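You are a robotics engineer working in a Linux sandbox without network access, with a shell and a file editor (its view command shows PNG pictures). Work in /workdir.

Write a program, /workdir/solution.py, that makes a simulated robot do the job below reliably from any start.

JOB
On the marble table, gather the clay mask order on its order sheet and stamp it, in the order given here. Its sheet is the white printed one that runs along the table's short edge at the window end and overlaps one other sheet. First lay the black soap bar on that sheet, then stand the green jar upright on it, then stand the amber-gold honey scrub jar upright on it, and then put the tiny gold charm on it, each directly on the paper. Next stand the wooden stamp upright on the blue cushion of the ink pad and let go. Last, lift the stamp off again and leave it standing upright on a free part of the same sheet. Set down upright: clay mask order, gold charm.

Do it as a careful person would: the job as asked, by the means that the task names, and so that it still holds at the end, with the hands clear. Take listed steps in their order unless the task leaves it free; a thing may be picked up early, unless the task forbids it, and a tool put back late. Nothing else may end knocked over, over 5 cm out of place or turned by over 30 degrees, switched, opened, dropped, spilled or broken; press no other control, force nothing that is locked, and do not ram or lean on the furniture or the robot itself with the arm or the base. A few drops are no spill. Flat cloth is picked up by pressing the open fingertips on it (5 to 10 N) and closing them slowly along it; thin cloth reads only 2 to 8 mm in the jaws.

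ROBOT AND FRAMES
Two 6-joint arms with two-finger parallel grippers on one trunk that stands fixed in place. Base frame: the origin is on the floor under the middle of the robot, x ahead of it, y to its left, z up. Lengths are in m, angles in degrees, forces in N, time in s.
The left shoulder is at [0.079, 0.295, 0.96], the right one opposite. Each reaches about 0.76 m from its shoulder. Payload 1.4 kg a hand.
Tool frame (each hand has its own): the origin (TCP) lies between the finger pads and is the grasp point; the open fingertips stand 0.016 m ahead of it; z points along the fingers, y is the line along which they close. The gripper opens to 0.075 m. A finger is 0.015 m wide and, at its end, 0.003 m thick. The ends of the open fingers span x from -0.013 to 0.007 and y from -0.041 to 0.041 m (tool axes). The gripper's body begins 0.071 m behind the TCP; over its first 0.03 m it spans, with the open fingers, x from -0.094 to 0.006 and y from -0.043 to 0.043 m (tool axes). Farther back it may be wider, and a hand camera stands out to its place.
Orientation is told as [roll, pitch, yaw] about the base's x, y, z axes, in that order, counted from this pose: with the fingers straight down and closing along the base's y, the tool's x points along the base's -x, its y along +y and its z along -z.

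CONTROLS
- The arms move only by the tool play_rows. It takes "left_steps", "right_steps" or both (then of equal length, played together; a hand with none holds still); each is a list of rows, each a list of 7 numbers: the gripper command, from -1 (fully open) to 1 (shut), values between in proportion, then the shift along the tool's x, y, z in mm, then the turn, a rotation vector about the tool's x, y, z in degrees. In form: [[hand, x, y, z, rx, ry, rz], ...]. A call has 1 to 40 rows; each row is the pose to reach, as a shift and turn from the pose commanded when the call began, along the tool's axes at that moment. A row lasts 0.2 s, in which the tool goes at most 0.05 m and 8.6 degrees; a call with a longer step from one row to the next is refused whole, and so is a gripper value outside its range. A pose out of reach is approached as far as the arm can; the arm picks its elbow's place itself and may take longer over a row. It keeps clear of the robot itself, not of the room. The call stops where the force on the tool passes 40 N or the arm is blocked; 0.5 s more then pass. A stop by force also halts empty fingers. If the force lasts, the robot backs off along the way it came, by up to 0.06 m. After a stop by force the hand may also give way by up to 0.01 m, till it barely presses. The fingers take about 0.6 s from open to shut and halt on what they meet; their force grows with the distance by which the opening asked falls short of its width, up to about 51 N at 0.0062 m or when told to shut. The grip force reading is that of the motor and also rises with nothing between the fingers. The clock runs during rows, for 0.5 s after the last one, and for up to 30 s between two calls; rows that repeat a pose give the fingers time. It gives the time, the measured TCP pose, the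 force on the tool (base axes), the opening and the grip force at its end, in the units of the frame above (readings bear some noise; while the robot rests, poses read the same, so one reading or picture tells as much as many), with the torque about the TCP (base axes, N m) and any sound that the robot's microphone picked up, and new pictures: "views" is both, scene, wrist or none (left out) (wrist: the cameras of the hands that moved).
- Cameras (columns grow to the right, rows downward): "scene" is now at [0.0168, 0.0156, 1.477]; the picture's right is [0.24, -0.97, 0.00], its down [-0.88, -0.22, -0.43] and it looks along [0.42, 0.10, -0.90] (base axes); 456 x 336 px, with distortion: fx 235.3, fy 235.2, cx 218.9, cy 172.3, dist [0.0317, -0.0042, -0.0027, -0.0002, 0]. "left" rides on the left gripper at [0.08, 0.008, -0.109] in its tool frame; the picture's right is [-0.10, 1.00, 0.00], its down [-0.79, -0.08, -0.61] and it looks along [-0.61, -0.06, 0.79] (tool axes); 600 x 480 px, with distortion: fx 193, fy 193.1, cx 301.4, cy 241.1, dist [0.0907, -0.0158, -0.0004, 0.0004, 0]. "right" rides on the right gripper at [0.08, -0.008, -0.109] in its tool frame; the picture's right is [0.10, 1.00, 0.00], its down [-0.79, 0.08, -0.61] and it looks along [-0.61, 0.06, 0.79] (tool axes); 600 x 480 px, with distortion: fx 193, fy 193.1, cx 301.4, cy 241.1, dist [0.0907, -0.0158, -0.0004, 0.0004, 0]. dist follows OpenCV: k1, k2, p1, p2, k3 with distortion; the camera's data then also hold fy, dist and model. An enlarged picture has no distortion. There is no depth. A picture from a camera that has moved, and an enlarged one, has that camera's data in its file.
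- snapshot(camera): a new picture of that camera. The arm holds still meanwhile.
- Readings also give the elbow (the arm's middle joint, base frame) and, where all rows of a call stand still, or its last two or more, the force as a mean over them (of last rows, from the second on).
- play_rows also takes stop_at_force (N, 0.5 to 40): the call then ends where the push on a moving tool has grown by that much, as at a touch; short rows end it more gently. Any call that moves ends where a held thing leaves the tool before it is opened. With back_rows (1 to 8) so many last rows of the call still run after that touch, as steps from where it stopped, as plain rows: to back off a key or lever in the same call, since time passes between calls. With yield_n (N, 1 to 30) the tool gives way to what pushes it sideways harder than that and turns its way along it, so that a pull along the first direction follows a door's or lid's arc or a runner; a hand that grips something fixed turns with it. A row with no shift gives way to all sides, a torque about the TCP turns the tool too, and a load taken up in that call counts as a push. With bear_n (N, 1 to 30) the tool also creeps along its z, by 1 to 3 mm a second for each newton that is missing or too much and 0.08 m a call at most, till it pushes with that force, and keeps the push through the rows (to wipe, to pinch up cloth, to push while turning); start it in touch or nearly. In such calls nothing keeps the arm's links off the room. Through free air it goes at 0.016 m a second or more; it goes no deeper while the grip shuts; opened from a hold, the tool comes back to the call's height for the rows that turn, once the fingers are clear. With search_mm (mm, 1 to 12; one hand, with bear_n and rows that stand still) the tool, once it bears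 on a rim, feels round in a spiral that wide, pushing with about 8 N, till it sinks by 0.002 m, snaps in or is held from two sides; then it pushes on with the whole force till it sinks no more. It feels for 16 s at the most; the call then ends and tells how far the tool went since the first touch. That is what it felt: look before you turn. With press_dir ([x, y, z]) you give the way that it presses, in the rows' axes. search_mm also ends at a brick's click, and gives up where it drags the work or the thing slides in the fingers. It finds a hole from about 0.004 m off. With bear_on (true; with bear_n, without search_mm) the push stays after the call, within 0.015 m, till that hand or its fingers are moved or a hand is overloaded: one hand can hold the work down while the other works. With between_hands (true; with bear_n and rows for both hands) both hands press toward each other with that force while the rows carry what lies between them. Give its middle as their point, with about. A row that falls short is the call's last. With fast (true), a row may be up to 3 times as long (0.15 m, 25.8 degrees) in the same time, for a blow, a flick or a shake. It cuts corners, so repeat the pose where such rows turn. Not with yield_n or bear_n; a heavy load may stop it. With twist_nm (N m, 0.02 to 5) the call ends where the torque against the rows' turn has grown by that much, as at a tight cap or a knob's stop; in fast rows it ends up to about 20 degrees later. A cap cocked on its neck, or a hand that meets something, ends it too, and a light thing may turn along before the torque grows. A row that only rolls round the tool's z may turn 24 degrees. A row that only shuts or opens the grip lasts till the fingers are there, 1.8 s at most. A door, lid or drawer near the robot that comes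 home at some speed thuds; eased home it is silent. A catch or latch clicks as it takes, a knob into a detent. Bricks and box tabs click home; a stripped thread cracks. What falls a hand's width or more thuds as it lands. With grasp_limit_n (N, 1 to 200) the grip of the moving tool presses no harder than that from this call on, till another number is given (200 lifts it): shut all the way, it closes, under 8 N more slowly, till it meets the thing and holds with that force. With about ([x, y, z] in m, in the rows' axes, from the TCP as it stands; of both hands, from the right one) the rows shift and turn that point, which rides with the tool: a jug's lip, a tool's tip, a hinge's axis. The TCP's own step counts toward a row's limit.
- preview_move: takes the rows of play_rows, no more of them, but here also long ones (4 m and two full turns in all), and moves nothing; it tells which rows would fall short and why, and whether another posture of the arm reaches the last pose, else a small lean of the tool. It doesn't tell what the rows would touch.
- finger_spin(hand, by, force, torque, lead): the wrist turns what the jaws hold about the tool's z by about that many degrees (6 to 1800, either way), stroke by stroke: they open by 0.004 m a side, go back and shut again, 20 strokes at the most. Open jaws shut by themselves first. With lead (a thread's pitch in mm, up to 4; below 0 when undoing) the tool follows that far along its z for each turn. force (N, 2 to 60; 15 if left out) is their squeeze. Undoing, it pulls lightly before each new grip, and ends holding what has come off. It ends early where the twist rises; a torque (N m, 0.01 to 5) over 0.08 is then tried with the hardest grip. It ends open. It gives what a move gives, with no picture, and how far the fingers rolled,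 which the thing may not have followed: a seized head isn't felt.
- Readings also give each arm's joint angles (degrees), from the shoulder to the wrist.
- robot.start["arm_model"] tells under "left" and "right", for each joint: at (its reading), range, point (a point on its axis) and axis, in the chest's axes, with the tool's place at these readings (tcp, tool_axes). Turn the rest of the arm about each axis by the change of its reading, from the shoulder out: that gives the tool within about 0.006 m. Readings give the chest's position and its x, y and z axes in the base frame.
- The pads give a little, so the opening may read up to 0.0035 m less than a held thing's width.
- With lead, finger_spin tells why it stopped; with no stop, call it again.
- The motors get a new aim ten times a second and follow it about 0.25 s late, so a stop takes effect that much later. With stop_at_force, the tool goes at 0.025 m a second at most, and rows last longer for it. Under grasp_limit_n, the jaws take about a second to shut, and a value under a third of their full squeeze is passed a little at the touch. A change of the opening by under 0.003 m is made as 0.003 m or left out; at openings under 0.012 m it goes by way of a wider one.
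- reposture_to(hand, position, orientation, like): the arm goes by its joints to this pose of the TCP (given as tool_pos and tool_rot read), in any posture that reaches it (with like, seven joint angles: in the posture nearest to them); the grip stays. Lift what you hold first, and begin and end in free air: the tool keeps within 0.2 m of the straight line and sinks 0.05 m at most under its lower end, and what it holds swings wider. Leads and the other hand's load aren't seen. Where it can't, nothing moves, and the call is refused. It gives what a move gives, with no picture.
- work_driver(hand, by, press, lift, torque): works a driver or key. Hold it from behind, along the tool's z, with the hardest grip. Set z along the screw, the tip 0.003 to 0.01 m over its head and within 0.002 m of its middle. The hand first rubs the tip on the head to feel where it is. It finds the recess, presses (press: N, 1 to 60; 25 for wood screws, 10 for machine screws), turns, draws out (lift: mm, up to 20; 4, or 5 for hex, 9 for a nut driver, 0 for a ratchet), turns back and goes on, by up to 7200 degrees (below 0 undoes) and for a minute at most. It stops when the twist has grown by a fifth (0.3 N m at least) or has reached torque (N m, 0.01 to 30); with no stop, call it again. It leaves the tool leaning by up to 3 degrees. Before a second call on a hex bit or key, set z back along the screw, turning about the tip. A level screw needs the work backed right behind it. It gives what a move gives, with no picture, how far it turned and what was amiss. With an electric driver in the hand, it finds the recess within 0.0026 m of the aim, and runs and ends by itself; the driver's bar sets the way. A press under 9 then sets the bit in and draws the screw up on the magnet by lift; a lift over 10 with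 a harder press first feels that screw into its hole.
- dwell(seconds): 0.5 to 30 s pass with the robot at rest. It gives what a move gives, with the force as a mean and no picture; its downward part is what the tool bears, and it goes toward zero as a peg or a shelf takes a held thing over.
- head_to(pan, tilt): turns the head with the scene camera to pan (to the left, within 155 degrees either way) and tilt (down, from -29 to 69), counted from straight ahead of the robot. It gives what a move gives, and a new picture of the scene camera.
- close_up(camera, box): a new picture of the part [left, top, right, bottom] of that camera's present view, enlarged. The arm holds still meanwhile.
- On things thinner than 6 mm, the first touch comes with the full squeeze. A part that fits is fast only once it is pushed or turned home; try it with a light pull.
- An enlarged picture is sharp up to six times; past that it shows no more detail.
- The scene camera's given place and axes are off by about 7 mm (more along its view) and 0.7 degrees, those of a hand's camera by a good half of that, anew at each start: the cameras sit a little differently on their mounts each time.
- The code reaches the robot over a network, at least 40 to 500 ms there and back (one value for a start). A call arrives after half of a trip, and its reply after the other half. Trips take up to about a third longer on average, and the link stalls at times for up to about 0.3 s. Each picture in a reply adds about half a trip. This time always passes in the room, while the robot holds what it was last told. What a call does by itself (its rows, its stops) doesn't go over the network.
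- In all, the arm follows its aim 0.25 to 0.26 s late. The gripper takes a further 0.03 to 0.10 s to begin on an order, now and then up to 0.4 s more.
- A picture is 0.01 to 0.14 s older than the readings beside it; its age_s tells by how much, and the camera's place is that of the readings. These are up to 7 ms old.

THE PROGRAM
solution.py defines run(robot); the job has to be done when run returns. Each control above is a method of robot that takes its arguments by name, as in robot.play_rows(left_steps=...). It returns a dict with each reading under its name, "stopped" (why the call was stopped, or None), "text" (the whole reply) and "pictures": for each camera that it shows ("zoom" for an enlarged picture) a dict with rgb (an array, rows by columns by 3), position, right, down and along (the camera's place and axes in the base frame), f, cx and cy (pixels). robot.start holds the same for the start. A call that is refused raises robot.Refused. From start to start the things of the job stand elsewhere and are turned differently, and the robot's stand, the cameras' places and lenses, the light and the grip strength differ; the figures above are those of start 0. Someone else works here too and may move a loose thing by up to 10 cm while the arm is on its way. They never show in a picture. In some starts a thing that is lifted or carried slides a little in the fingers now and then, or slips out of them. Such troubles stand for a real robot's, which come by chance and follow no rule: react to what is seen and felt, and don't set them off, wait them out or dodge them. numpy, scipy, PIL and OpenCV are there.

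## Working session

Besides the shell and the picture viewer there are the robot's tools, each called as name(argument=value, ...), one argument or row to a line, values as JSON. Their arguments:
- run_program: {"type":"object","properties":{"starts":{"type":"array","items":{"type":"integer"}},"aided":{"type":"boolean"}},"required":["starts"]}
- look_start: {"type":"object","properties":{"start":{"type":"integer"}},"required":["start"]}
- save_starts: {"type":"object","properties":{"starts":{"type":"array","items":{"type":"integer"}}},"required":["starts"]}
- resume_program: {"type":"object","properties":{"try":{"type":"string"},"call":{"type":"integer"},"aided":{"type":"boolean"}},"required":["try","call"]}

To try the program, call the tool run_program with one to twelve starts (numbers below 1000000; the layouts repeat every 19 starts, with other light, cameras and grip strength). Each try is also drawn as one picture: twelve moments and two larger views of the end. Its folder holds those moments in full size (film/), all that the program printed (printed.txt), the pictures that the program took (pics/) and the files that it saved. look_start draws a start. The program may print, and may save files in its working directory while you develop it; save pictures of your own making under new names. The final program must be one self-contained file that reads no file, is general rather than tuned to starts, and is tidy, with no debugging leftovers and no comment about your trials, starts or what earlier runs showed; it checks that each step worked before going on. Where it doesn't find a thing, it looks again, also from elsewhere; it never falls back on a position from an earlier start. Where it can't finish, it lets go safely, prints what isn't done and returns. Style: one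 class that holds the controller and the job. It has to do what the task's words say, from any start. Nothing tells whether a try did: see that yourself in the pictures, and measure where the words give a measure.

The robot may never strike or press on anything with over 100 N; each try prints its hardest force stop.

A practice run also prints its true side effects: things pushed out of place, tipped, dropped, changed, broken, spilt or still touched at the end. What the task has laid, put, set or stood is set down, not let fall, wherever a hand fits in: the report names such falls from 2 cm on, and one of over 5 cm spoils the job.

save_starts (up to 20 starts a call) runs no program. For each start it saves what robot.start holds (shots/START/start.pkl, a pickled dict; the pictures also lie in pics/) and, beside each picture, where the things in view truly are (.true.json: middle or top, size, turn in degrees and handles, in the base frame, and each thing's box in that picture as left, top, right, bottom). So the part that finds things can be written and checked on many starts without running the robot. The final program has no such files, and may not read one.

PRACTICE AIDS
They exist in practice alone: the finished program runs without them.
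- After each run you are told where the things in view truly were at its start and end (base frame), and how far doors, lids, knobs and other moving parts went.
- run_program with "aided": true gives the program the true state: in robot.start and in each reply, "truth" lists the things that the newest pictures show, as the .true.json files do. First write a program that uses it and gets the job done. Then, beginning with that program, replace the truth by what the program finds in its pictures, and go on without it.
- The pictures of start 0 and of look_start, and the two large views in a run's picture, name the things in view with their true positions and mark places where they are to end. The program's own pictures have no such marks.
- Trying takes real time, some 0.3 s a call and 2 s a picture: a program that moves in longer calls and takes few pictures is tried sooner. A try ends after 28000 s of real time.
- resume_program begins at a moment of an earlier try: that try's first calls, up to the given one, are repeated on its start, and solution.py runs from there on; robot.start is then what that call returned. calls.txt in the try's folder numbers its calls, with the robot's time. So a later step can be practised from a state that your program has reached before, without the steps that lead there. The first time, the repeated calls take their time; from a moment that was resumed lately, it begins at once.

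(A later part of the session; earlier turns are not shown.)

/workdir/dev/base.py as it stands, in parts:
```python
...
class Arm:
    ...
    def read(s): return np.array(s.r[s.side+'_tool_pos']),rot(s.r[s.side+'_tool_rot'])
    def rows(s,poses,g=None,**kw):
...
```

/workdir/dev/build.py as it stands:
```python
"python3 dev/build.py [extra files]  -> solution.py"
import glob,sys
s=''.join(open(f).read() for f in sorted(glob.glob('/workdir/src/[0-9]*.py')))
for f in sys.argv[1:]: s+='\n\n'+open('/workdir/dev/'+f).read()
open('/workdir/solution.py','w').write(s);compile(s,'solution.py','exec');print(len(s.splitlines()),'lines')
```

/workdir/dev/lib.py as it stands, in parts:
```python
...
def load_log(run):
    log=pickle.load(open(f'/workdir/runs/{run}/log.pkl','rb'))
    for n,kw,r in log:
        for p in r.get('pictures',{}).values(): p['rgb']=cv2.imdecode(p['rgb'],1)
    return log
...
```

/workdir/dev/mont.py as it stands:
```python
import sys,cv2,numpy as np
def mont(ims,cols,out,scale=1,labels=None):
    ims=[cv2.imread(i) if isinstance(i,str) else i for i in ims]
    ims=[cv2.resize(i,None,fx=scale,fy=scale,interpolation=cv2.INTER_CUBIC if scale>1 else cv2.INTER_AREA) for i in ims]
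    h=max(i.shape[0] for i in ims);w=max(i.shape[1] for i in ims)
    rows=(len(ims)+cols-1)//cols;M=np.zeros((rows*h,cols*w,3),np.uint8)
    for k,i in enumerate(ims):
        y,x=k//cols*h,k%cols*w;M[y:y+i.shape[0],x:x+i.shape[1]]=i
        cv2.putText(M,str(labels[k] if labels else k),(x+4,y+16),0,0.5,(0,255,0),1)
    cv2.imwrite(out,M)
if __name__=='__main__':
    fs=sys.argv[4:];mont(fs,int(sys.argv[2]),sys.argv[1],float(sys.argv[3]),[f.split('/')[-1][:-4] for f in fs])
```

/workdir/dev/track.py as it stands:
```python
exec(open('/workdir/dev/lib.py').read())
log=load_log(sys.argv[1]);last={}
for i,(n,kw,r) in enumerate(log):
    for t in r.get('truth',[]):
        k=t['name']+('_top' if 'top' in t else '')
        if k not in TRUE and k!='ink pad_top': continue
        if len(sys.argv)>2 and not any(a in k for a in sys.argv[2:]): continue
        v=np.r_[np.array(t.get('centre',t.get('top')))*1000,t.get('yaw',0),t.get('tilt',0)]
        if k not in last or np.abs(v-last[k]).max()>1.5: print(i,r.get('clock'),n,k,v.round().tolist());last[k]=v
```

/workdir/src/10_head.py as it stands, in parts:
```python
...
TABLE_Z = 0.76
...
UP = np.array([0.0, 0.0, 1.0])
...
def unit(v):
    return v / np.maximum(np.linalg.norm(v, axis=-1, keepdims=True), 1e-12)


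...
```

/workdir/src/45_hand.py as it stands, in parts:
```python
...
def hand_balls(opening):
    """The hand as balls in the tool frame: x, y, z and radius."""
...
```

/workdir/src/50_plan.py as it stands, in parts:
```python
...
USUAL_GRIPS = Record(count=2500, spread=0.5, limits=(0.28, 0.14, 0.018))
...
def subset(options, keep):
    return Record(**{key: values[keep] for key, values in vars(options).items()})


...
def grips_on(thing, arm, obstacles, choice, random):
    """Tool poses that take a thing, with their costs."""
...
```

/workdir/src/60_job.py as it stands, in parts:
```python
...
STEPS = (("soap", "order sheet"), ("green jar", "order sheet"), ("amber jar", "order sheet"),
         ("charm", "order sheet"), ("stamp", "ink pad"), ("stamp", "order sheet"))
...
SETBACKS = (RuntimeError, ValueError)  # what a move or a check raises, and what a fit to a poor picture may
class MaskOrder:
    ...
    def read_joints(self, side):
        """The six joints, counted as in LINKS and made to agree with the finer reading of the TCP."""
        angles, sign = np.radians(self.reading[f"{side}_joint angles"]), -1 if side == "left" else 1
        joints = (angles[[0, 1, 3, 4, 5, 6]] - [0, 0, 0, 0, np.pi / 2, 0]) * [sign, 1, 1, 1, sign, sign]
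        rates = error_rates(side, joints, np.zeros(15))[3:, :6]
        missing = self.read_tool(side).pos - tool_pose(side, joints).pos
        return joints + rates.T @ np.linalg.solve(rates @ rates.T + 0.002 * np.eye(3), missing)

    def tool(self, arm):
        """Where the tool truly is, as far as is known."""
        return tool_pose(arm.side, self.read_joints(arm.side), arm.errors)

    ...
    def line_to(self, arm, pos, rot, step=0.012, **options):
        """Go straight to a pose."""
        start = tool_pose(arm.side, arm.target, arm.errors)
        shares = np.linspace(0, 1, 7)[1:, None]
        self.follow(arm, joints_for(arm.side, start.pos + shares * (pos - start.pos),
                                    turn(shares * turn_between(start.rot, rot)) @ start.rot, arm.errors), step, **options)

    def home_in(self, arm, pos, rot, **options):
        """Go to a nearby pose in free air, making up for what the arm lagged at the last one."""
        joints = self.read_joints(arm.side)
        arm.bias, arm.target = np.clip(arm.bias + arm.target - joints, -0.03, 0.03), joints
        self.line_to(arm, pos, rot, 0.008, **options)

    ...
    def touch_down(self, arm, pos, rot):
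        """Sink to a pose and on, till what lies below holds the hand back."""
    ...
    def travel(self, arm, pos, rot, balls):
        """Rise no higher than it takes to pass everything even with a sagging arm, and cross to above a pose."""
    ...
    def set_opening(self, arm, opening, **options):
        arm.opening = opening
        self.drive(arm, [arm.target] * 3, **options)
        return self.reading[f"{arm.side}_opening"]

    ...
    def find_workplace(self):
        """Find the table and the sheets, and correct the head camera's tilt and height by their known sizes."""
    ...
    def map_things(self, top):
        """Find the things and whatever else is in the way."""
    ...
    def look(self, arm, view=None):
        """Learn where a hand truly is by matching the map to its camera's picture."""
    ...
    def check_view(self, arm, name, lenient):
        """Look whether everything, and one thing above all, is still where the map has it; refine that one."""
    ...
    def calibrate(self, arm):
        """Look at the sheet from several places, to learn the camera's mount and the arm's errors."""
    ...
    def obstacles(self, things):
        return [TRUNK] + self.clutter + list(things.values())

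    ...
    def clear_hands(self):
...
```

```bash
cd /workdir; python3 dev/track.py 060_start213 charm; python3 dev/track.py 060_start218 charm; python3 - <<'E'
exec(open('/workdir/dev/lib.py').read())
for run,rng in (('060_start213',list(range(122,131))+list(range(145,156))),('060_start218',range(126,137))):
    log=load_log(run)
    for i in rng:
        n,kw,r=log[i]
        print(i,n,{k:(v if 'steps' not in k else (len(v),np.round(v[-1],1).tolist())) for k,v in kw.items()},r.get('clock'),r.get('right_tool_pos'),r.get('right_force'),r.get('right_opening'),r.get('right_grip_force'),r.get('stopped'), [l for l in r['text'].split('\n') if 'sound' in l or 'heard' in l])
E
for r in $(cd runs; ls -d 060_*); do grep -h -e "at charm" -e "grip charm" -e "down charm" -e "PLAN charm" runs/$r/notes.txt | cut -c1-100; done
```

```text
0 0.0 start small gold charm [591.0, -211.0, 769.0, 27.0, 0.0]
125 231.4 play_rows small gold charm [594.0, -208.0, 769.0, 35.0, 0.0]
126 233.0 play_rows small gold charm [596.0, -207.0, 770.0, 41.0, 2.0]
127 234.4 play_rows small gold charm [596.0, -208.0, 769.0, 41.0, 0.0]
148 269.7 play_rows small gold charm [595.0, -205.0, 769.0, 42.0, 0.0]
149 270.9 play_rows small gold charm [318.0, -210.0, 32.0, 127.0, 156.0]
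150 272.5 dwell small gold charm [57.0, -266.0, 3.0, -179.0, 104.0]
0 0.0 start small gold charm [555.0, -90.0, 769.0, 61.0, 0.0]
129 306.8 play_rows small gold charm [555.0, -87.0, 769.0, 60.0, 1.0]
130 307.9 play_rows small gold charm [574.0, -73.0, 765.0, 156.0, 95.0]
133 313.3 play_rows small gold charm [571.0, -65.0, 763.0, -69.0, 103.0]
161 381.8 play_rows small gold charm [570.0, -66.0, 763.0, -62.0, 102.0]
162 383.8 play_rows small gold charm [571.0, -64.0, 791.0, -62.0, 101.0]
163 385.9 play_rows small gold charm [591.0, -35.0, 793.0, -62.0, 101.0]
165 388.6 play_rows small gold charm [588.0, -36.0, 779.0, -62.0, 103.0]
166 390.3 play_rows small gold charm [591.0, -33.0, 771.0, -62.0, 102.0]
167 391.9 play_rows small gold charm [587.0, -35.0, 763.0, -62.0, 103.0]
122 play_rows {'right_steps': (5, [0.1, 3.7, -0.1, 7.1, -0.0, 0.0, 0.0])} 227.5 [0.5884, -0.2105, 0.7785] [-0.1, 0.1, 1.0] 0.032 0.0 None []
123 play_rows {'right_steps': (4, [0.1, 5.7, -0.6, 4.9, -0.1, -0.0, -0.1])} 228.9 [0.589, -0.2108, 0.7774] [4.3, 1.3, 4.4] 0.032 0.1 None []
124 snapshot {'camera': 'right'} None None None None None None []
125 play_rows {'right_steps': (3, [1.0, -0.0, -0.0, -0.0, 0.0, -0.0, -0.0]), 'grasp_limit_n': 10} 231.4 [0.5911, -0.208, 0.7805] [3.3, 0.3, -0.2] 0.0073 5.6 stopped in row 1 (right hand): the force on the tool passed its limit at 40 N (the readings are from after the stop); the commanded pose is now the measured one []
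126 play_rows {'right_steps': (3, [1.0, 0.0, -0.0, -0.0, -0.0, -0.0, 0.0])} 233.0 [0.5916, -0.2084, 0.7817] [3.2, 0.0, 1.4] 0.0061 12.5 None []
127 play_rows {'right_steps': (3, [0.7, 0.0, 0.0, 0.0, 0.0, 0.0, 0.0])} 234.4 [0.5914, -0.2084, 0.7814] [1.3, 1.1, 0.7] 0.0131 0.2 None []
128 play_rows {'right_steps': (3, [0.6, 0.0, 0.0, 0.0, 0.0, 0.0, 0.0])} 235.6 [0.5913, -0.2084, 0.7813] [1.0, 0.3, 0.4] 0.0131 0.0 None []
129 play_rows {'right_steps': (3, [0.6, -10.8, -1.5, -11.0, 0.2, -1.2, 0.0])} 236.8 [0.5907, -0.2086, 0.7846] [-1.1, 0.3, -0.4] 0.0131 0.0 None []
130 play_rows {'right_steps': (3, [0.1, -0.0, -0.0, -0.0, 0.0, -0.0, -0.0])} 238.1 [0.5911, -0.2086, 0.7849] [3.0, 1.0, -1.3] 0.0321 0.0 None []
145 play_rows {'right_steps': (5, [0.1, 3.6, -0.0, 7.2, -0.0, 0.0, 0.0])} 265.3 [0.5937, -0.2052, 0.7795] [0.9, 0.2, 1.2] 0.0321 0.1 None []
146 play_rows {'right_steps': (4, [0.1, 5.5, -0.6, 5.0, -0.1, -0.0, -0.0])} 266.7 [0.594, -0.206, 0.7776] [2.8, 0.8, 4.9] 0.0321 0.0 None []
147 snapshot {'camera': 'right'} None None None None None None []
148 play_rows {'right_steps': (3, [1.0, -0.0, -0.0, -0.0, 0.0, -0.0, -0.0]), 'grasp_limit_n': 10} 269.7 [0.5948, -0.2044, 0.7777] [3.4, 1.0, 3.4] 0.0092 13.5 None []
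149 play_rows {'right_steps': (9, [1.0, -49.6, -0.2, -87.3, 0.3, -2.0, -0.2])} 270.9 [0.5946, -0.2046, 0.7875] [-1.3, -0.4, 0.7] 0.0 3.4 stopped in row 3 (right hand): the held thing left the tool; the commanded pose is now the measured one ['heard: thud']
150 dwell {'seconds': 1.0} 272.5 [0.5946, -0.2046, 0.7875] [-1.1, -0.6, 1.0] 0.0 3.2 None []
151 play_rows {'right_steps': (3, [1.0, -0.0, 0.0, 0.0, -0.1, 0.1, -0.0])} 273.7 [0.5946, -0.2046, 0.7874] [-4.7, 0.3, 1.1] 0.0 2.9 None []
152 play_rows {'right_steps': (3, [0.7, 0.0, 0.0, 0.0, 0.0, 0.0, 0.0])} 275.5 [0.5947, -0.2047, 0.7877] [-0.3, -0.4, -0.1] 0.0129 0.1 None []
153 play_rows {'right_steps': (3, [0.7, 0.0, 0.0, 0.0, 0.0, 0.0, 0.0])} 276.7 [0.5947, -0.2047, 0.7877] [-0.3, -0.2, 0.1] 0.0129 0.0 None []
154 play_rows {'right_steps': (3, [0.7, -10.2, -0.9, -10.9, 0.2, -1.1, -0.1])} 277.9 [0.596, -0.2043, 0.7922] [-1.2, 0.2, -0.8] 0.0129 0.1 None []
155 play_rows {'right_steps': (3, [0.1, -0.0, -0.0, -0.0, 0.0, -0.0, -0.0])} 279.2 [0.5952, -0.2044, 0.7919] [-1.3, 0.0, -1.3] 0.032 0.0 None []
126 play_rows {'right_steps': (5, [0.1, 4.6, -0.2, 6.5, -0.0, -0.0, -0.0])} 300.9 [0.55, -0.0863, 0.783] [0.1, 0.2, 3.1] 0.0296 0.1 None []
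127 play_rows {'right_steps': (4, [0.1, 6.9, -0.1, 3.6, 0.0, -0.0, 0.0])} 302.7 [0.5502, -0.0876, 0.7818] [1.4, 0.7, 6.2] 0.0328 0.1 None []
128 snapshot {'camera': 'right'} None None None None None None []
129 play_rows {'right_steps': (3, [1.0, -0.0, 0.0, -0.0, -0.0, -0.0, -0.0]), 'grasp_limit_n': 10} 306.8 [0.5496, -0.0851, 0.7821] [-2.6, -1.5, 7.2] 0.0094 6.0 None []
130 play_rows {'right_steps': (5, [1.0, -35.9, 1.1, -36.5, -0.0, -2.0, -0.1])} 307.9 [0.5536, -0.0825, 0.7832] [-2.4, -1.5, 1.6] 0.0 45.6 stopped in row 1 (right hand): the held thing left the tool; the commanded pose is now the measured one []
131 dwell {'seconds': 1.0} 309.9 [0.5535, -0.0824, 0.7833] [-0.1, -0.1, 0.9] 0.0 46.3 None []
132 play_rows {'right_steps': (3, [1.0, -0.0, 0.1, -0.1, 0.1, -0.0, -0.0])} 311.5 [0.5535, -0.0824, 0.7833] [0.9, 0.3, 0.5] 0.0 45.6 None []
133 play_rows {'right_steps': (3, [0.7, 0.0, 0.0, 0.0, 0.0, 0.0, 0.0])} 313.3 [0.5525, -0.0827, 0.7829] [-1.7, -1.4, 1.0] 0.0129 0.1 None []
134 play_rows {'right_steps': (3, [0.7, 0.0, 0.0, 0.0, 0.0, 0.0, 0.0])} 314.9 [0.5525, -0.0827, 0.7829] [-1.1, -0.6, -0.2] 0.0129 0.1 None []
135 play_rows {'right_steps': (3, [0.7, -11.0, 0.7, -8.6, -0.0, -0.8, -0.0])} 316.5 [0.5514, -0.0827, 0.7844] [0.5, 0.8, -2.7] 0.0129 0.0 None []
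136 play_rows {'right_steps': (3, [0.1, 0.0, -0.0, 0.0, 0.0, 0.0, 0.0])} 318.3 [0.5517, -0.0829, 0.7849] [1.0, 0.5, -1.8] 0.032 0.0 None []
[115] PLAN charm right cost 0.8 tilt 26 to [492.26  55.45]
[124]   at charm [ 0.6  1.9 -0.7] F [4.6, 1.4, 1.7] w 0.0326 0.0
[125]   grip charm [ 1.4  0.9 -0.8] F [-2.8, -1.2, 1.7] w 0.0096 6.5
[133]   down charm [1.4 0.8 4.1] F [-3.5, -2.6, 3.6] w 0.006 12.1
[117] PLAN charm right cost 0.9 tilt 35 to [493.19  87.15]
[126]   at charm [ 0.6  0.1 -0.3] F [2.9, 0.9, 5.6] w 0.0316 0.0
[127]   grip charm [1.9 0.5 0. ] F [-0.1, 0.6, 2.9] w 0.0095 21.8
[134]   down charm [0.6 0.8 0.8] F [2.5, 1.7, 2.3] w 0.0095 21.6
[115] PLAN charm right cost 1.0 tilt 41 to [545.28  90.71]
[124]   at charm [ 0.1 -3.  -0.9] F [3.7, 1.5, 0.5] w 0.0326 0.0
[125]   grip charm [ 0.6 -2.2 -1.1] F [1.5, 0.4, 1.6] w 0.0091 30.6
[131]   down charm [-1.2 -0.9  1.3] F [2.8, 2.4, 0.9] w 0.0096 8.3
[115] PLAN charm right cost 1.0 tilt 26 to [492.61  48.59]
[124]   at charm [-0.2 -0.1 -0.4] F [4.3, 1.3, 4.4] w 0.032 0.1
[138] PLAN charm right cost 0.9 tilt 25 to [466.69   6.48]
[147]   at charm [ 0.5  1.9 -0.4] F [2.8, 0.8, 4.9] w 0.0321 0.0
[148]   grip charm [ 1.5  3.7 -0.3] F [3.4, 1.0, 3.4] w 0.0092 13.5
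[116] PLAN charm right cost 1.2 tilt 37 to [459.92  93.1 ]
[125]   at charm [ 0.9  0.1 -0.7] F [0.1, -0.8, 5.0] w 0.0322 0.1
[126]   grip charm [4.2 2.6 0.3] F [-0.7, -0.6, 3.7] w 0.0056 13.5
[133]   down charm [ 0.1 -0.6  0. ] F [-1.1, -2.1, 1.6] w 0.0056 13.2
[114] PLAN charm right cost 0.7 tilt 28 to [490.58  49.65]
[123]   at charm [-1.4  0.6 -0.5] F [3.0, 0.8, 5.3] w 0.0315 0.0
[124]   grip charm [0.9 1.1 0.7] F [0.7, 0.8, 4.2] w 0.007 33.4
[131]   down charm [1.2 0.2 0.8] F [1.8, 0.9, 0.8] w 0.007 33.0
[117] PLAN charm left cost 1.0 tilt 42 to [601.32  89.95]
[126]   at charm [-0.9 -0.6 -0.9] F [10.9, -9.9, -2.0] w 0.0319 0.0
[127]   grip charm [-0.6  0.2  4.1] F [-0.6, -0.9, 0.1] w 0.0065 12.9
[133]   down charm [-2.3  0.2 -0.2] F [-5.9, 2.8, 1.8] w 0.0065 13.3
[116] PLAN charm right cost 1.4 tilt 37 to [517.26 124.9 ]
[125]   at charm [-1.6  0.3 -0.5] F [1.6, 0.9, 6.1] w 0.0305 0.2
[126]   grip charm [ 3.3  1.  -0.5] F [-3.4, -0.8, 4.4] w 0.0089 24.6
[133]   down charm [-0.1  1.7  0.5] F [-2.4, -3.9, 0.6] w 0.0089 25.0
[119] PLAN charm right cost 0.3 tilt 34 to [593.87 -39.26]
[128]   at charm [-0.3 -0.4 -0.5] F [1.4, 0.7, 6.2] w 0.0328 0.1
[129]   grip charm [-0.7  2.9 -0.2] F [-2.6, -1.5, 7.2] w 0.0094 6.0
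[144] PLAN charm right cost 0.3 tilt 31 to [593.88 -39.26]
[152] PLAN charm right cost 0.3 tilt 34 to [585.6  -30.56]
[160]   at charm [ 2.2 -0.5  2.6] F [-1.7, -0.4, 2.0] w 0.032 0.0
[161]   grip charm [1.8 2.6 1.2] F [-3.9, -1.8, 0.9] w 0.0059 14.8
[167]   down charm [-2.  -0.4 -0.6] F [0.8, 0.5, 2.6] w 0.0059 14.4
[116] PLAN charm right cost 0.5 tilt 29 to [ 598.71 -112.68]
[125]   at charm [-0.6  0.3 -0.7] F [0.7, 0.3, 4.1] w 0.0323 0.6
[126]   grip charm [ 0.8  2.1 -0.5] F [-0.3, 0.3, 3.9] w 0.0097 13.5
[133]   down charm [ 0.3 -0.1  0.8] F [-2.9, -1.7, 2.4] w 0.0095 13.4
[126] PLAN charm right cost 1.0 tilt 46 to [644.38  43.35]
[135]   at charm [ 0.8 -0.2 -0.4] F [2.2, 1.0, 2.6] w 0.0305 2.1
[136]   grip charm [2.4 2.  1. ] F [0.4, -0.3, 2.7] w 0.0061 45.3
[143]   down charm [-0.5 -0.1 -0.1] F [-6.1, -3.4, 1.2] w 0.006 44.6
[118] PLAN charm right cost 1.2 tilt 35 to [511.48  46.34]
[127]   at charm [ 2.   2.5 -0.3] F [3.2, 1.0, 4.4] w 0.0319 0.0
[128]   grip charm [ 3.6  4.  -0.5] F [0.0, 0.0, 1.8] w 0.0065 12.8
[135]   down charm [0.  0.1 1.1] F [-2.2, -2.4, 2.8] w 0.0067 9.3
```

```bash
cd /workdir; cat dev/cropat.py; python3 dev/cropat.py 060_start213 0.591 -0.211 0.04 119 124 142 147; sed -n 1,102p src/20_shapes.py
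```

```text
exec(open('/workdir/dev/lib.py').read())
run=sys.argv[1];P=np.array([float(sys.argv[2]),float(sys.argv[3]),0.76]);R=float(sys.argv[4]);idx=[int(a) for a in sys.argv[5:]]
log=load_log(run);ims=[]
for i,(n,kw,r) in enumerate(log):
    if i in idx:
        for k,p in r.get('pictures',{}).items():
            v=view_of(p);c=project(v,P);h=int(R*v.focal[0]/np.linalg.norm(P-v.pos))
            im=cv2.getRectSubPix(np.asarray(p['rgb'])[...,::-1].copy(),(2*h,2*h),tuple(map(float,c)))
            im=cv2.resize(im,(400,400),interpolation=cv2.INTER_CUBIC);cv2.putText(im,f'{i}{k}',(5,20),0,0.6,(0,0,255));ims.append(im)
while len(ims)%3: ims.append(0*ims[0])
cv2.imwrite('/workdir/v/crop.png',np.vstack([np.hstack(ims[i:i+3]) for i in range(0,len(ims),3)]))

# ---------------------------------------------------------------- shapes of the things

# Colours as logs of ratios to the marble: (brightness, blue over red, green over red), and their spread.
# The lids have a second shade, for when they mirror something dark.
PAINTS = {
    "marble": ((-0.05, 0.0, 0.0), (0.25, 0.09, 0.06)),
    "paper": ((0.12, 0.24, 0.07), (0.25, 0.09, 0.06)),
    "plain": ((0.0, 0.1, 0.03), (0.3, 0.22, 0.1)),
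    "mat": ((-0.5, 0.0, -0.03), (0.2, 0.12, 0.06)),
    "black": ((-1.25, 0.08, 0.0), (0.4, 0.2, 0.1)),
    "band": ((0.05, 0.09, 0.05), (0.3, 0.15, 0.1)),
    "lid": ((-0.7, -0.5, -0.11), (0.4, 0.17, 0.08), (-2.0, -0.45, -0.2), (0.5, 0.3, 0.25)),
    "green": ((-0.3, 0.16, 0.22), (0.35, 0.2, 0.1)),
    "amber": ((-0.6, -0.95, -0.2), (0.35, 0.27, 0.12)),
    "label": ((-0.1, 0.22, 0.07), (0.35, 0.18, 0.08)),
    "gold": ((-0.4, -0.62, -0.14), (0.35, 0.27, 0.1)),
    "wood": ((-0.4, -0.48, -0.19), (0.3, 0.17, 0.08)),
    "blue": ((-0.6, 1.14, 0.49), (0.4, 0.35, 0.2)),
}
# Which way brightness, redness and blueness change on entering a paint from its surroundings.
CONTRASTS = {
    "paper": (0.25, 0.0, 0.97), "mat": (-1.0, 0.0, 0.0), "black": (-1.0, 0.0, 0.0),
    "gold": (-0.4, 0.2, -0.9), "wood": (-0.4, 0.3, -0.85), "blue": (0.0, -0.3, 0.95),
}


def solid(points, paint=None, step=0.002, is_round=False):
    """A convex solid, with points along its edges and the two face normals at each."""
    hull = ConvexHull(points)
    normals = hull.equations[:, :3]
    edges = []
    for face, (corners, neighbours) in enumerate(zip(hull.simplices, hull.neighbors)):
        for k, other in enumerate(neighbours):
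            if other > face and normals[face] @ normals[other] < 0.99999:
                a, b = hull.points[np.delete(corners, k)]
                count = int(np.linalg.norm(b - a) / step) + 1
                edges += [(a + (b - a) * (i + 0.5) / count, unit(b - a), normals[face], normals[other])
                          for i in range(count)]
    at, along, one, two = np.array(edges).transpose(1, 0, 2)
    corners = hull.points[hull.vertices]
    centre = corners.mean(0)
    return Record(corners=corners, planes=np.unique(hull.equations.round(6), axis=0), centre=centre,
                  radius=np.linalg.norm(corners - centre, axis=1).max(), paint=paint, is_round=is_round,
                  at=at, along=along, faces=(one, two))


def block(length, width, bottom, top, paint=None, x=0.0, y=0.0, bevel=0.0, step=0.002):
    half = np.array([length, width, top - bottom]) / 2
    signs = grid(*[(-1, 1)] * 3)
    corners = np.vstack([signs * (half - bevel * (1 - axis)) for axis in np.eye(3)])
    return solid(corners + [x, y, (top + bottom) / 2], paint, step)


def lathed(profile, paint=None, sides=28, step=0.002):
    """A solid of revolution from (radius, height) pairs."""
    angles = np.arange(sides) * 2 * np.pi / sides
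    return solid(np.array([(r * np.cos(a), r * np.sin(a), z) for r, z in profile for a in angles]), paint, step, True)


def jar_shape(height, paint):
    return Record(period=0.0, key="lid", key_height=height, solids=[
        lathed([(0.023, 0.0), (0.0243, 0.002), (0.0243, height - 0.013)], paint),
        lathed([(0.0265, height - 0.014), (0.0265, height - 0.0008)]),
        lathed([(0.026, height - 0.0007), (0.026, height - 0.0003)], "lid")])


def sheet_shape(level):
    return Record(solids=[block(0.21, 0.297, level, level + 0.0002, "paper")])


# period: the turn after which a thing looks the same (0 if round); key: the paint that gives it away.
SHAPES = {
    "table": Record(solids=[block(*TABLE_SIZE[:2], -TABLE_SIZE[2], 0.0, x=TABLE_SIZE[0] / 2, step=0.004)]),
    "order sheet": sheet_shape(0.0001),
    "other sheet": sheet_shape(0.0007),
    "soap": Record(period=np.pi, key="black", key_height=0.02, solids=[
        block(0.08, 0.055, 0.0, 0.024, "black", bevel=0.002),
        block(0.034, 0.0556, 0.0003, 0.0243, "band", bevel=0.002)]),
    "green jar": jar_shape(0.052, "green"),
    "amber jar": jar_shape(0.056, "amber"),
    "cream jar": jar_shape(0.054, "label"),
    "charm": Record(period=0.0, key="gold", key_height=0.005, solids=[
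        lathed([(0.0055, 0.0), (0.0053, 0.0015), (0.0037, 0.005)], "gold", 16, 0.001),
        lathed([(0.0038, 0.004), (0.0032, 0.0102), (0.0018, 0.012)], "gold", 16, 0.001),
        lathed([(0.003, 0.0125), (0.003, 0.019)], "open", 8)]),
    "stamp": Record(period=np.pi, key="wood", key_height=0.03, solids=[
        block(0.062, 0.029, 0.003, 0.021, "wood", bevel=0.0015),
        block(0.058, 0.025, 0.0, 0.003, "open"),
        lathed([(0.0075, 0.019), (0.0066, 0.042)], "wood", 16),
        lathed([(0.0066, 0.039), (0.0115, 0.053), (0.0142, 0.063), (0.012, 0.074), (0.004, 0.077)], "wood", 20)]),
    "ink pad": Record(period=2 * np.pi, key="blue", key_height=0.014, solids=[
        block(0.1, 0.062, 0.01, 0.014, "blue"),
        block(0.11, 0.072, 0.0, 0.007, "black", y=0.072),
        *[block(0.11, 0.003, 0.0, 0.016, "black", y=y) for y in (-0.0345, 0.0345)],
        *[block(0.003, 0.072, 0.0, 0.016, "black", x=x) for x in (-0.0535, 0.0535)]]),
}


def thing_at(name, xy, yaw=0.0):
    return Record(name=name, solids=SHAPES[name].solids, pos=on_table(xy), rot=turn_about(2, yaw))
```

```bash
cd /workdir; cat dev/exp4.py; ls runs | cut -c1-3 | uniq -c | tr '\n' ' '; grep -l "grip charm" runs/*/notes.txt | wc -l
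```

```text
RANDOM=[False];_transfers=transfers
def transfers(thing,*a,**k):
    ways=_transfers(thing,*a,**k)
    if RANDOM[0] and len(ways.cost):
        ways.cost=ways.cost+np.random.uniform(0,2.5,5000)[ways.spot]-3*np.linalg.norm(ways.place-thing.pos,axis=1)
    return ways
TN={'soap':'soap bar','charm':'small gold charm','sheet':'clay mask order sheet'}
class Exp(MaskOrder):
    T={};home=None;line='';twist=np.zeros(3)
    def call(s,c,**k):
        r=super().call(c,**k)
        for t in r.get('truth',[]): s.T[t['name']]=t
        return r
    def surface(s,name): return (s.home,[]) if name=='home' else super().surface(name)
    def note(s,tag,arm,x,name):
        if tag in('at','grip','down','settle'):
            t=s.T[TN[s.name]];e=(s.tool(arm).pos-x)*1000;h=unit(np.cross(s.tool(arm).rot[:,1],UP))
            if tag=='at': s.c0=np.array(t['centre']);s.line+=f" at[{e@h:.0f},{e[2]:.1f}]" if s.name=='charm' else ''
            if tag=='grip' and s.name=='charm': s.line+=f" w{s.reading[arm.side+'_opening']*1000:.1f} f{(t['centre']-s.c0)@h*1000:.0f} T{t['tilt']}"
            if tag in('down','settle'): s.line+=f" {tag[0]}[{e[2]:.1f}] z{t['centre'][2]*1000-760:.0f} T{t['tilt']}";s.c1=np.array(t['centre'])
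    def set_down(s,arm,pos,rot):
        if arm.held.name=='soap':
            h=unit(np.cross(rot[:,1],UP));rot=turn(s.twist[0]*h+s.twist[1]*rot[:,1])@rot
        super().set_down(arm,pos,rot)
    def move(s,name,onto):
        s.name=name;thing=s.things[name];others={k:v for k,v in s.things.items() if k!=name};found=[];sh0=np.array(s.T[TN['sheet']]['own_corners'])
        for arm in s.arms:
            grips=grips_on(thing,arm,s.obstacles(others),USUAL_GRIPS,s.random)
            if name=='charm' and len(grips.cost): grips.cost=grips.cost+s.lean*np.arccos(-grips.rot[:,2,2])
            if len(grips.cost): found.append(transfers(thing,arm,grips,*s.surface(onto),s.obstacles(others),s.random))
        ways=Record(**{key:np.concatenate([vars(w)[key] for w in found]) for key in vars(found[0])});way=subset(ways,ways.cost.argmin())
        arm=next(a for a in s.arms if a.side==way.side);s.line=f"{name[0]}>{onto[0]} {arm.side[0]} t{np.degrees(np.arccos(-way.rot[2,2])):.0f}";s.c1=np.zeros(3)
        try:
            s.approach(arm,name,way,False);s.grasp(arm,name,way);pos=s.put(arm,onto,way,True)
            if name=='soap': s.settle(arm,pos[2])
        except SETBACKS as e: s.line+=' !'+str(e)[-40:]
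        s.clear_hands();s.map_things(s.head_top_view(s.picture('scene')));t=s.T[TN[name]]
        if name not in s.things: s.search(name)
        print(s.line,f"=> T{t['tilt']} mv{np.linalg.norm((t['centre']-s.c1)[:2])*1000:.0f} sh{np.abs(s.T[TN['sheet']]['own_corners']-sh0).max()*1000:.0f}",np.degrees(s.twist[:2]).round() if name=='soap' else '')
        return t['tilt']<30 or t['tilt']>170
    def work(s):
        s.clear_hands();s.map_things(s.find_workplace())
        for arm in s.arms: s.calibrate(arm)
        s.survey();RANDOM[0]=True;s.done=list(STEPS);rng=np.random.default_rng()
        s.home=Record(name='home',pos=s.things['charm'].pos.copy(),rot=np.eye(3),solids=[block(0.07,0.07,-0.0002,0.0)])
        for k in range(NC):
            s.lean=rng.choice([0,-3])
            if not s.move('charm',('order sheet','home')[k%2]): break
        for k in range(NS):
            s.twist=np.radians([[0,8],[0,-8],[6,0]][k%3])*rng.choice([-1,1])
            if not s.move('soap','order sheet'): break
def run(robot): Exp(robot).run()
NC,NS=14,0
      1 002       1 003       1 004       1 005       3 006       1 007       6 008       2 009       2 010       4 011       1 012       1 013       8 014       1 015       1 016       2 017       8 018       1 019       1 020       3 021       2 022       4 023       4 024       1 025       3 026       1 027       1 028       4 029       2 030       2 031       3 032       4 033       3 034       6 035       3 036       4 037       8 038       8 039      12 040       6 044      10 045       6 046       1 047       8 048       2 049       3 050       2 051       3 052      10 053       1 054       3 055       3 056       2 057       1 058       2 059      12 060 77
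```

View /workdir/v/crop.png

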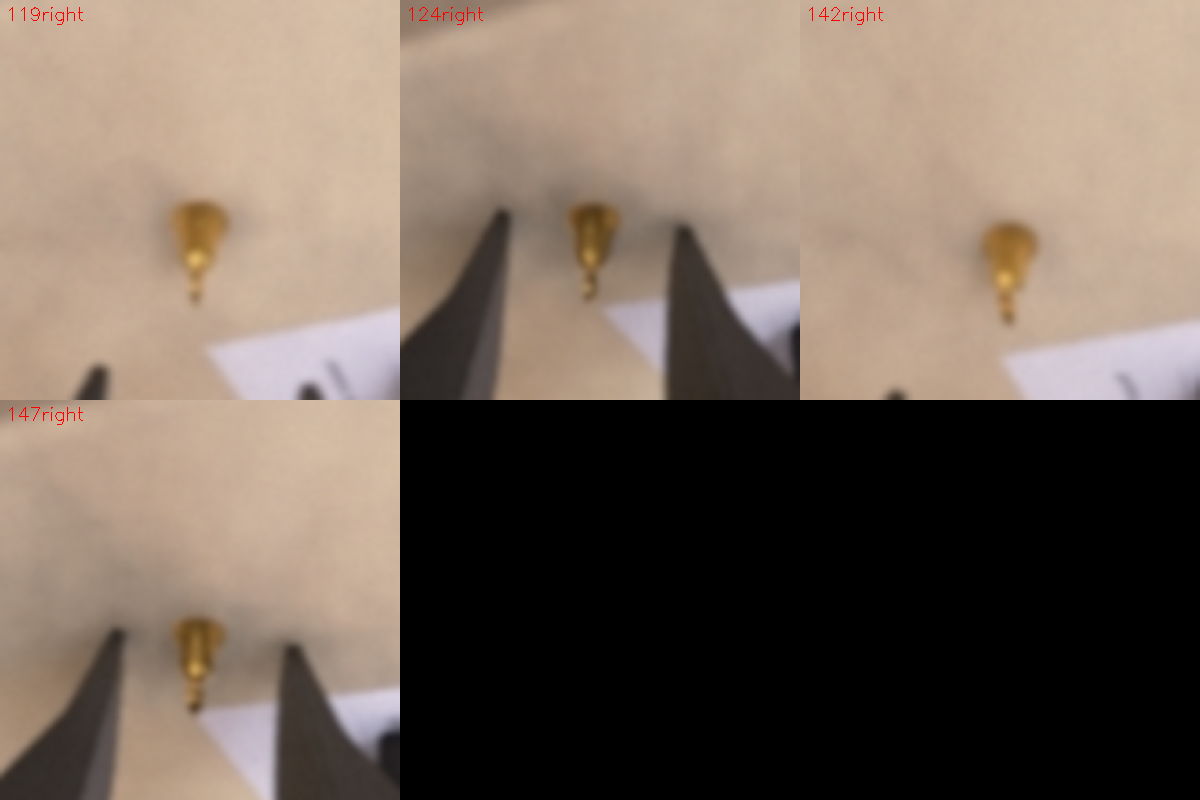

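```bash
cd /workdir; cat runs/05[5-9]*/printed.txt | grep '^c>' | sed 's/ => .*mv/ mv/' | awk '{$2="";print}' | cut -c1-70 | pr -2 -t -w 140; for f in $(grep -l "grip charm" runs/0[345]*/notes.txt); do awk '/PLAN charm/{t=$8} /grip charm/{printf "t%s w%.1f/%.0f ",t,1000*$(NF-1),$NF; g=1; next} g&&/left the tool/{printf "LOST ";g=0} g&&/down charm/{printf ">%.1f; ",1000*$(NF-1);g=0}' $f; done
```

```text
c>o  t47 at[3,1.0] w5.5 f-1 T1 d[0.1] z10 T1 mv1 sh1		      c>h  t44 at[4,5.0] at[-2,-2.3] w6.0 f0 T1 d[3.3] z12 T1 mv3 sh2
c>h  t47 at[-1,0.0] w6.0 f1 T3 d[1.7] z13 T3 mv0 sh11		      c>o  t47 at[-2,-2.4] w6.3 f3 T1 d[2.7] z13 T1 mv2 sh13
c>o  t45 at[-1,-0.1] w6.2 f2 T1 d[-1.1] z9 T0 mv2 sh1		      c>h  t46 at[2,4.9] at[-1,-1.7] w6.0 f-1 T1 d[1.2] z11 T1 mv3 sh0
c>h  t42 at[-0,-0.9] w5.9 f-1 T2 d[-0.4] z10 T2 mv1 sh2		      c>o  t38 at[-2,-0.0] w6.6 f-4 T1 d[-0.6] z10 T2 mv1 sh2
c>o  t46 at[-2,-0.8] w5.5 f7 T5 d[0.9] z13 T5 mv1 sh5		      c>h  t45 at[-1,0.9] w6.1 f0 T5 d[2.3] z13 T5 mv13 sh5
c>h  t47 at[5,4.5] at[4,6.4] at[-1,0.9] w6.2 f-1 T2 d[-0.7] z10 T2 mv c>o  t44 at[-0,-0.1] w7.0 f0 T1 d[1.6] z9 T1 mv3 sh1
c>o  t31 at[-1,-1.5] w6.9 f1 T1 d[1.6] z11 T1 mv2 sh4		      c>h  t45 at[0,1.0] w6.0 f3 T1 d[-2.0] z12 T2 mv1 sh10
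c>h  t30 at[-0,-0.4] w6.8 f3 T1 d[1.8] z13 T0 mv0 sh1		      c>o  t46 at[0,-0.1] w7.0 f1 T0 d[5.3] z14 T2 mv6 sh1
c>o  t47 at[4,7.8] at[-1,-2.3] w6.4 f-1 T0 d[1.1] z13 T0 mv1 sh0      c>h  t47 at[-0,2.9] w0.7 f1 T2 !the fingers shut to 1 mm on the charm
c>h  t47 at[-1,-0.3] w6.2 f7 T3 !e commanded pose is now the measured c>o  t46 at[1,0.2] w7.1 f1 T3 d[-0.8] z9 T0 mv4 sh21
c>o  t47 at[2,4.0] at[-3,-2.0] w6.2 f4 T0 d[0.5] z12 T1 mv1 sh2	      c>h  t46 at[1,7.1] at[-1,2.1] w0.7 f-1 T2 !the fingers shut to 1 mm o
c>h  t47 at[-1,-2.0] w5.9 f6 T1 d[-0.3] z9 T1 mv0 sh13		      c>o  t46 at[2,0.7] w6.1 f3 T2 d[-0.2] z10 T3 mv0 sh13
c>o  t48 at[-5,-1.8] at[-4,-1.6] at[-0,-0.2] w6.2 f-1 T0 d[-0.6] z10  c>h  t38 at[2,7.4] at[-2,0.6] w6.5 f4 T1 d[-1.0] z10 T2 mv2 sh8
c>h  t46 at[2,2.8] w0.7 f-2 T2 !the fingers shut to 1 mm on the charm c>o  t38 at[-2,0.0] w6.5 f4 T0 d[2.2] z11 T0 mv2 sh0
c>o  t46 at[4,5.9] at[0,1.7] w6.8 f-1 T0 d[3.9] z13 T2 mv4 sh0	      c>h  t38 at[4,9.9] at[-3,0.4] w0.7 f8 T1 !the fingers shut to 1 mm on
c>h  t47 at[-4,-1.3] at[-1,-1.9] w7.0 f-3 T1 d[-0.1] z9 T0 mv1 sh3    c>o  t29 at[0,-0.7] w9.5 f-0 T7 !e commanded pose is now the measured
c>o  t44 at[1,2.0] w6.0 f-2 T3 d[6.4] z18 T2 mv3 sh0		      c>h  t46 at[2,4.0] at[-3,0.5] w6.7 f1 T7 d[-0.5] z10 T7 mv2 sh8
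c>h  t45 at[-0,1.1] w6.3 f1 T2 d[0.1] z10 T2 mv1 sh1		      c>o  t35 at[-1,1.0] w7.6 f2 T0 d[0.9] z11 T4 mv4 sh0
c>o  t46 at[2,9.0] at[-1,-2.5] w6.0 f2 T0 d[-0.6] z9 T1 mv1 sh10      c>h  t46 at[-1,0.0] w6.2 f-1 T2 d[0.2] z10 T1 mv0 sh6
c>h  t46 at[0,1.8] w6.5 f-0 T3 d[-0.6] z10 T4 mv1 sh4		      c>o  t26 at[-1,1.8] w7.3 f1 T0 d[2.7] z13 T1 mv2 sh0
c>o  t47 at[3,4.2] at[-4,-1.7] w8.5 f0 T0 d[0.8] z9 T0 mv1 sh10	      c>h  t45 at[0,2.1] w9.8 f3 T6 d[-0.4] z15 T6 mv17 sh1
t46 w6.1/12 >6.1; t35 w8.3/7 >6.1; t33 w6.5/34 >6.5; t41 w6.3/36 >6.3; t44 w5.7/14 >5.7; t31 w7.8/11 >7.0; t30 w9.2/8 >6.3; t45 w6.4/13 >6.4; t40 w6.1/36 >6.3; t27 w6.7/31 >6.3; t15 w7.2/21 >6.9; t45 w6.5/13 >6.5; t32 w6.7/27 >6.7; t16 w8.5/12 >7.2; t41 w5.8/14 >5.8; t42 w6.3/12 >5.7; t39 w6.7/13 >6.7; t45 w6.0/12 >6.0; t46 w6.2/38 >6.2; t42 w6.0/12 >6.0; t32 w8.5/7 >6.2; t37 w6.2/40 >6.2; t47 w6.3/33 >6.3; t44 w5.9/14 >5.5; t27 w6.9/21 >6.9; t26 w9.5/7 >6.1; t42 w5.6/14 >5.6; t42 w6.0/13 >5.6; t27 w7.3/7 >7.0; t38 w6.0/43 >6.0; t44 w6.1/13 >6.1; t34 w6.5/13 >6.5; t26 w6.4/51 >6.1; t20 w7.5/30 >6.1; t44 w6.0/13 >6.0; t44 w6.4/12 >5.9; t31 w6.6/36 >6.6; t19 w7.8/30 >6.5; t45 w0.0/20 t42 w1.7/14 t42 w9.7/8 LOST t32 w9.2/31 >9.2; t33 w6.3/12 >6.3; t24 w7.2/20 >5.8; t46 w6.4/43 >6.4; t37 w7.0/12 >7.0; t42 w6.2/13 >6.2; t40 w6.7/14 >6.7; t45 w6.7/8 >6.7; t45 w5.3/12 >5.3; 
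```

```bash
cd /workdir; grep -n '"charm": Record(anchor' src_bak*/50_plan.py | cut -c1-140; cat > dev/exp7.py <<'E'
import pickle
class Exp(MaskOrder):
    T={}
    def call(s,c,**k):
        r=super().call(c,**k)
        for t in r.get('truth',[]): s.T[t['name']]=t
        return r
    def c(s): return np.array(s.T['small gold charm']['centre'])*[1,1,0]
    def work(s):
        s.clear_hands();s.map_things(s.find_workplace());arm=s.arms[1];s.calibrate(arm)
        s.done=list(STEPS);rows=[];arm.opening=arm.clear_opening=0.028
        for tilt in TILTS:
            thing=s.things['charm'];others={k:v for k,v in s.things.items() if k!='charm'}
            g=grips_on(thing,arm,s.obstacles(others),USUAL_GRIPS,s.random)
            g=subset(g,(g.cost+60*np.abs(np.arccos(-g.rot[:,2,2])-np.radians(tilt))).argmin());rot=g.rot;h=unit(np.cross(rot[:,1],UP));h*=np.sign(h@rot[:,2])
            corner=rot@[0.0065,0,0.016];hand=hand_balls(0.028)
            s.travel(arm,thing.pos-corner+0.1*UP,rot,hand);s.look(arm);s.home_in(arm,thing.pos-corner+0.035*UP,rot);s.check_view(arm,'charm',True)
            off=s.things['charm'].pos-s.c();print('tilt',np.degrees(np.arccos(-rot[2,2])).round())
            for dx in DX:
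                s.home_in(arm,off+s.c()-corner+dx*h/1000+0.025*UP,rot);s.touch_down(arm,off+s.c()-corner+dx*h/1000,rot);s.look(arm)
                z0=s.tool(arm).pos[2];line=f"z0 {(z0+corner[2]-TABLE_Z)*1000:.1f}:";arm.target=s.read_joints('right');arm.bias=np.zeros(6);base=s.tool(arm).pos
                for dz in (0,1.5,3,4.5,6,8):
                    if dz: s.home_in(arm,np.append((off+s.c()-corner+dx*h/1000)[:2],z0+dz/1000),rot,play=0.004)
                    else: s.set_opening(arm,0.028)
                    c0=s.c();w=s.set_opening(arm,0.0,grasp_limit_n=FORCE);t=s.tool(arm);f=s.reading['right_grip_force'];mv=(s.c()-c0)@h*1000
                    x=(t.pos+t.rot@[0.0065,0,0.016]-off-c0)@h*1000;z=(t.pos[2]-z0)*1000;T=s.T['small gold charm']['tilt']
                    s.set_opening(arm,0.014);s.set_opening(arm,0.022)
                    rows.append((tilt,x,z,w*1000,f,mv,T));line+=f" ({x:.0f},{z:.1f})w{w*1000:.1f}/{f:.0f}"+(f" m{mv:.0f}" if abs(mv)>1.5 else '')+(f" T{T}" if T>4 else '')
                    if s.T['small gold charm']['tilt']>30: print(line);return
                    if w<0.003: break
                print(line);s.set_opening(arm,0.028);s.line_to(arm,s.tool(arm).pos+0.025*UP,rot)
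            s.things['charm'].pos=off+s.c()
        pickle.dump(rows,open('rows.pkl','wb'));s.clear_hands()
def run(robot): Exp(robot).run()
TILTS=(45,32,20);DX=(0,-3,3,-6,6);FORCE=3
E
python3 dev/build.py exp7.py
```

```text
src_bak1/50_plan.py:11:    "charm": Record(anchor=(0.003, 0, 0.014), height=0.0, floor=0.0015, width=0.01, opening=0.032, force=10),
src_bak2/50_plan.py:13:    "charm": Record(anchor=(0.002, 0, 0.014), floor=0.0, width=0.01, opening=0.032, force=10, tolerance=0.004, height
src_bak3/50_plan.py:13:    "charm": Record(anchor=(0.002, 0, 0.014), floor=0.0, width=0.01, opening=0.032, force=10, tolerance=0.004, height
src_bak4/50_plan.py:13:    "charm": Record(anchor=(0.002, 0, 0.014), floor=0.0, width=0.01, opening=0.032, force=10, tolerance=0.004, height
src_bak5/50_plan.py:13:    "charm": Record(anchor=(0.002, 0, 0.014), floor=0.0, width=0.01, opening=0.032, force=10, tolerance=0.004, height
src_bak6/50_plan.py:13:    "charm": Record(anchor=(0.002, 0, 0.014), floor=0.0, width=0.01, opening=0.032, force=10, tolerance=0.004, height
src_bak7/50_plan.py:13:    "charm": Record(anchor=(0.0015, 0, 0.009), floor=0.0, width=0.01, opening=0.032, force=10, tolerance=0.004, heigh
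1514 lines
```

run_program(
  starts=[214],
  aided=true,
)

```text
start 214: the program ran to its end; ended at 108 s after 60 calls; force stops 0; side effects: none; picture: runs/061_start214/film.png
truly, at the start (base frame, m): soap bar middle [0.66, -0.247, 0.772], turned -30.0 degrees; clay mask order sheet middle [0.563, 0.021, 0.76], its own corners [[0.536, 0.201, 0.76], [0.385, 0.055, 0.76], [0.591, -0.159, 0.76], [0.742, -0.013, 0.76]], 100% lying open; clay mask jar middle [0.46, -0.092, 0.784], turned -135.0 degrees; scrub jar middle [0.396, -0.028, 0.786], turned -135.0 degrees; small gold charm middle [0.539, -0.172, 0.769], turned 177.0 degrees; rubber stamp middle [0.469, 0.21, 0.798], turned -58.0 degrees; ink pad top [0.286, 0.047, 0.774], turned -45.0 degrees; ink pad middle [0.312, 0.073, 0.768], turned -45.0 degrees; jar lid middle [0.396, -0.028, 0.809], turned -135.0 degrees; jar lid middle [0.456, 0.336, 0.807], turned -120.0 degrees; cream jar middle [0.456, 0.336, 0.785], turned -120.0 degrees; jar lid middle [0.46, -0.092, 0.805], turned -135.0 degrees
truly, at the end (base frame, m): soap bar middle [0.66, -0.247, 0.772], turned -30.0 degrees; clay mask order sheet middle [0.564, 0.021, 0.76], its own corners [[0.535, 0.201, 0.76], [0.385, 0.054, 0.76], [0.592, -0.158, 0.76], [0.743, -0.012, 0.76]], 100% lying open; clay mask jar middle [0.46, -0.092, 0.784], turned -135.0 degrees; scrub jar middle [0.396, -0.028, 0.786], turned -135.0 degrees; small gold charm middle [0.653, -0.165, 0.769], turned 65.0 degrees; rubber stamp middle [0.469, 0.21, 0.798], turned -58.0 degrees; ink pad top [0.286, 0.047, 0.774], turned -45.0 degrees; jar lid middle [0.46, -0.092, 0.805], turned -135.0 degrees; jar lid middle [0.396, -0.028, 0.809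], turned -135.0 degrees; bath salts order sheet middle [0.715, 0.09, 0.76], its own corners [[0.68, -0.089, 0.76], [0.894, 0.117, 0.76], [0.749, 0.268, 0.76], [0.535, 0.062, 0.76]], 100% lying open; packed mailer middle [0.855, -0.196, 0.782], turned -135.0 degrees; ink pad middle [0.312, 0.073, 0.768], turned -45.0 degrees; jar lid middle [0.456, 0.336, 0.807], turned -120.0 degrees; cream jar middle [0.456, 0.336, 0.785], turned -120.0 degrees
tilt 45.0
z0 -0.5: (1,0.1)w10.5/2 (1,1.8)w6.2/7 m5 (-2,2.2)w6.2/6 (1,5.2)w6.5/7 (-1,4.9)w5.9/6 (-1,6.2)w5.6/7
Giving up: the right arm didn't get there: stopped in row 3 (right hand): the held thing left the tool; the commanded pose is now the measured one.
```

```bash
cd /workdir; tail -12 runs/061_start214/calls.txt | cut -c1-200; ls runs/061_start214 runs/061_start214/*/ | head -50
```

```text
49 92.0 s play_rows
50 93.3 s play_rows
51 94.8 s play_rows
52 96.2 s play_rows
53 97.5 s play_rows
54 99.0 s play_rows
55 100.3 s play_rows
56 102.0 s play_rows
57 103.7 s play_rows
58 103.8 s snapshot
59 105.3 s play_rows
60 107.5 s play_rows
runs/061_start214:
calls.txt
film
film.png
pics
printed.txt
solution.py

runs/061_start214/film/:
00_0s.png
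01_11s.png
02_22s.png
03_36s.png
04_46s.png
05_53s.png
06_63s.png
07_70s.png
08_83s.png
09_96s.png
10_102s.png
11_108s.png

runs/061_start214/pics/:
000_left.json
000_left.png
000_right.json
000_right.png
000_scene.json
000_scene.png
006_scene.json
006_scene.png
007_zoom.json
007_zoom.png
008_zoom.json
008_zoom.png
009_zoom.json
009_zoom.png
010_zoom.json
010_zoom.png
013_right.json
013_right.png
015_right.json
015_right.png
018_right.json
018_right.png
023_right.json
023_right.png
025_right.json
025_right.png
033_right.json
```

```bash
cd /workdir; python3 - <<'E'
s=open('dev/exp7.py').read()
s=s.replace("(0,1.5,3,4.5,6,8)","(3,4.5,6,8,10)").replace("DX=(0,-3,3,-6,6)","DX=(0,2,-2,4,-4,6,-6)").replace("TILTS=(45,32,20)","TILTS=(45,28)")
s=s.replace("c0=s.c();w=s.set_opening(arm,0.0,grasp_limit_n=FORCE);t=","c0=s.c();t0=s.tool(arm)\n                    try: w=s.set_opening(arm,0.0,grasp_limit_n=FORCE)\n                    except SETBACKS as e: print(line,'LOST at',(t0.pos+t0.rot@[0.0065,0,0.016]-off-c0)@h*1000,(t0.pos[2]-z0)*1000,s.c()-c0,str(e)[40:100]);return\n                    t=")
open('dev/exp7.py','w').write(s)
E
python3 dev/build.py exp7.py
```

```text
1517 lines
```

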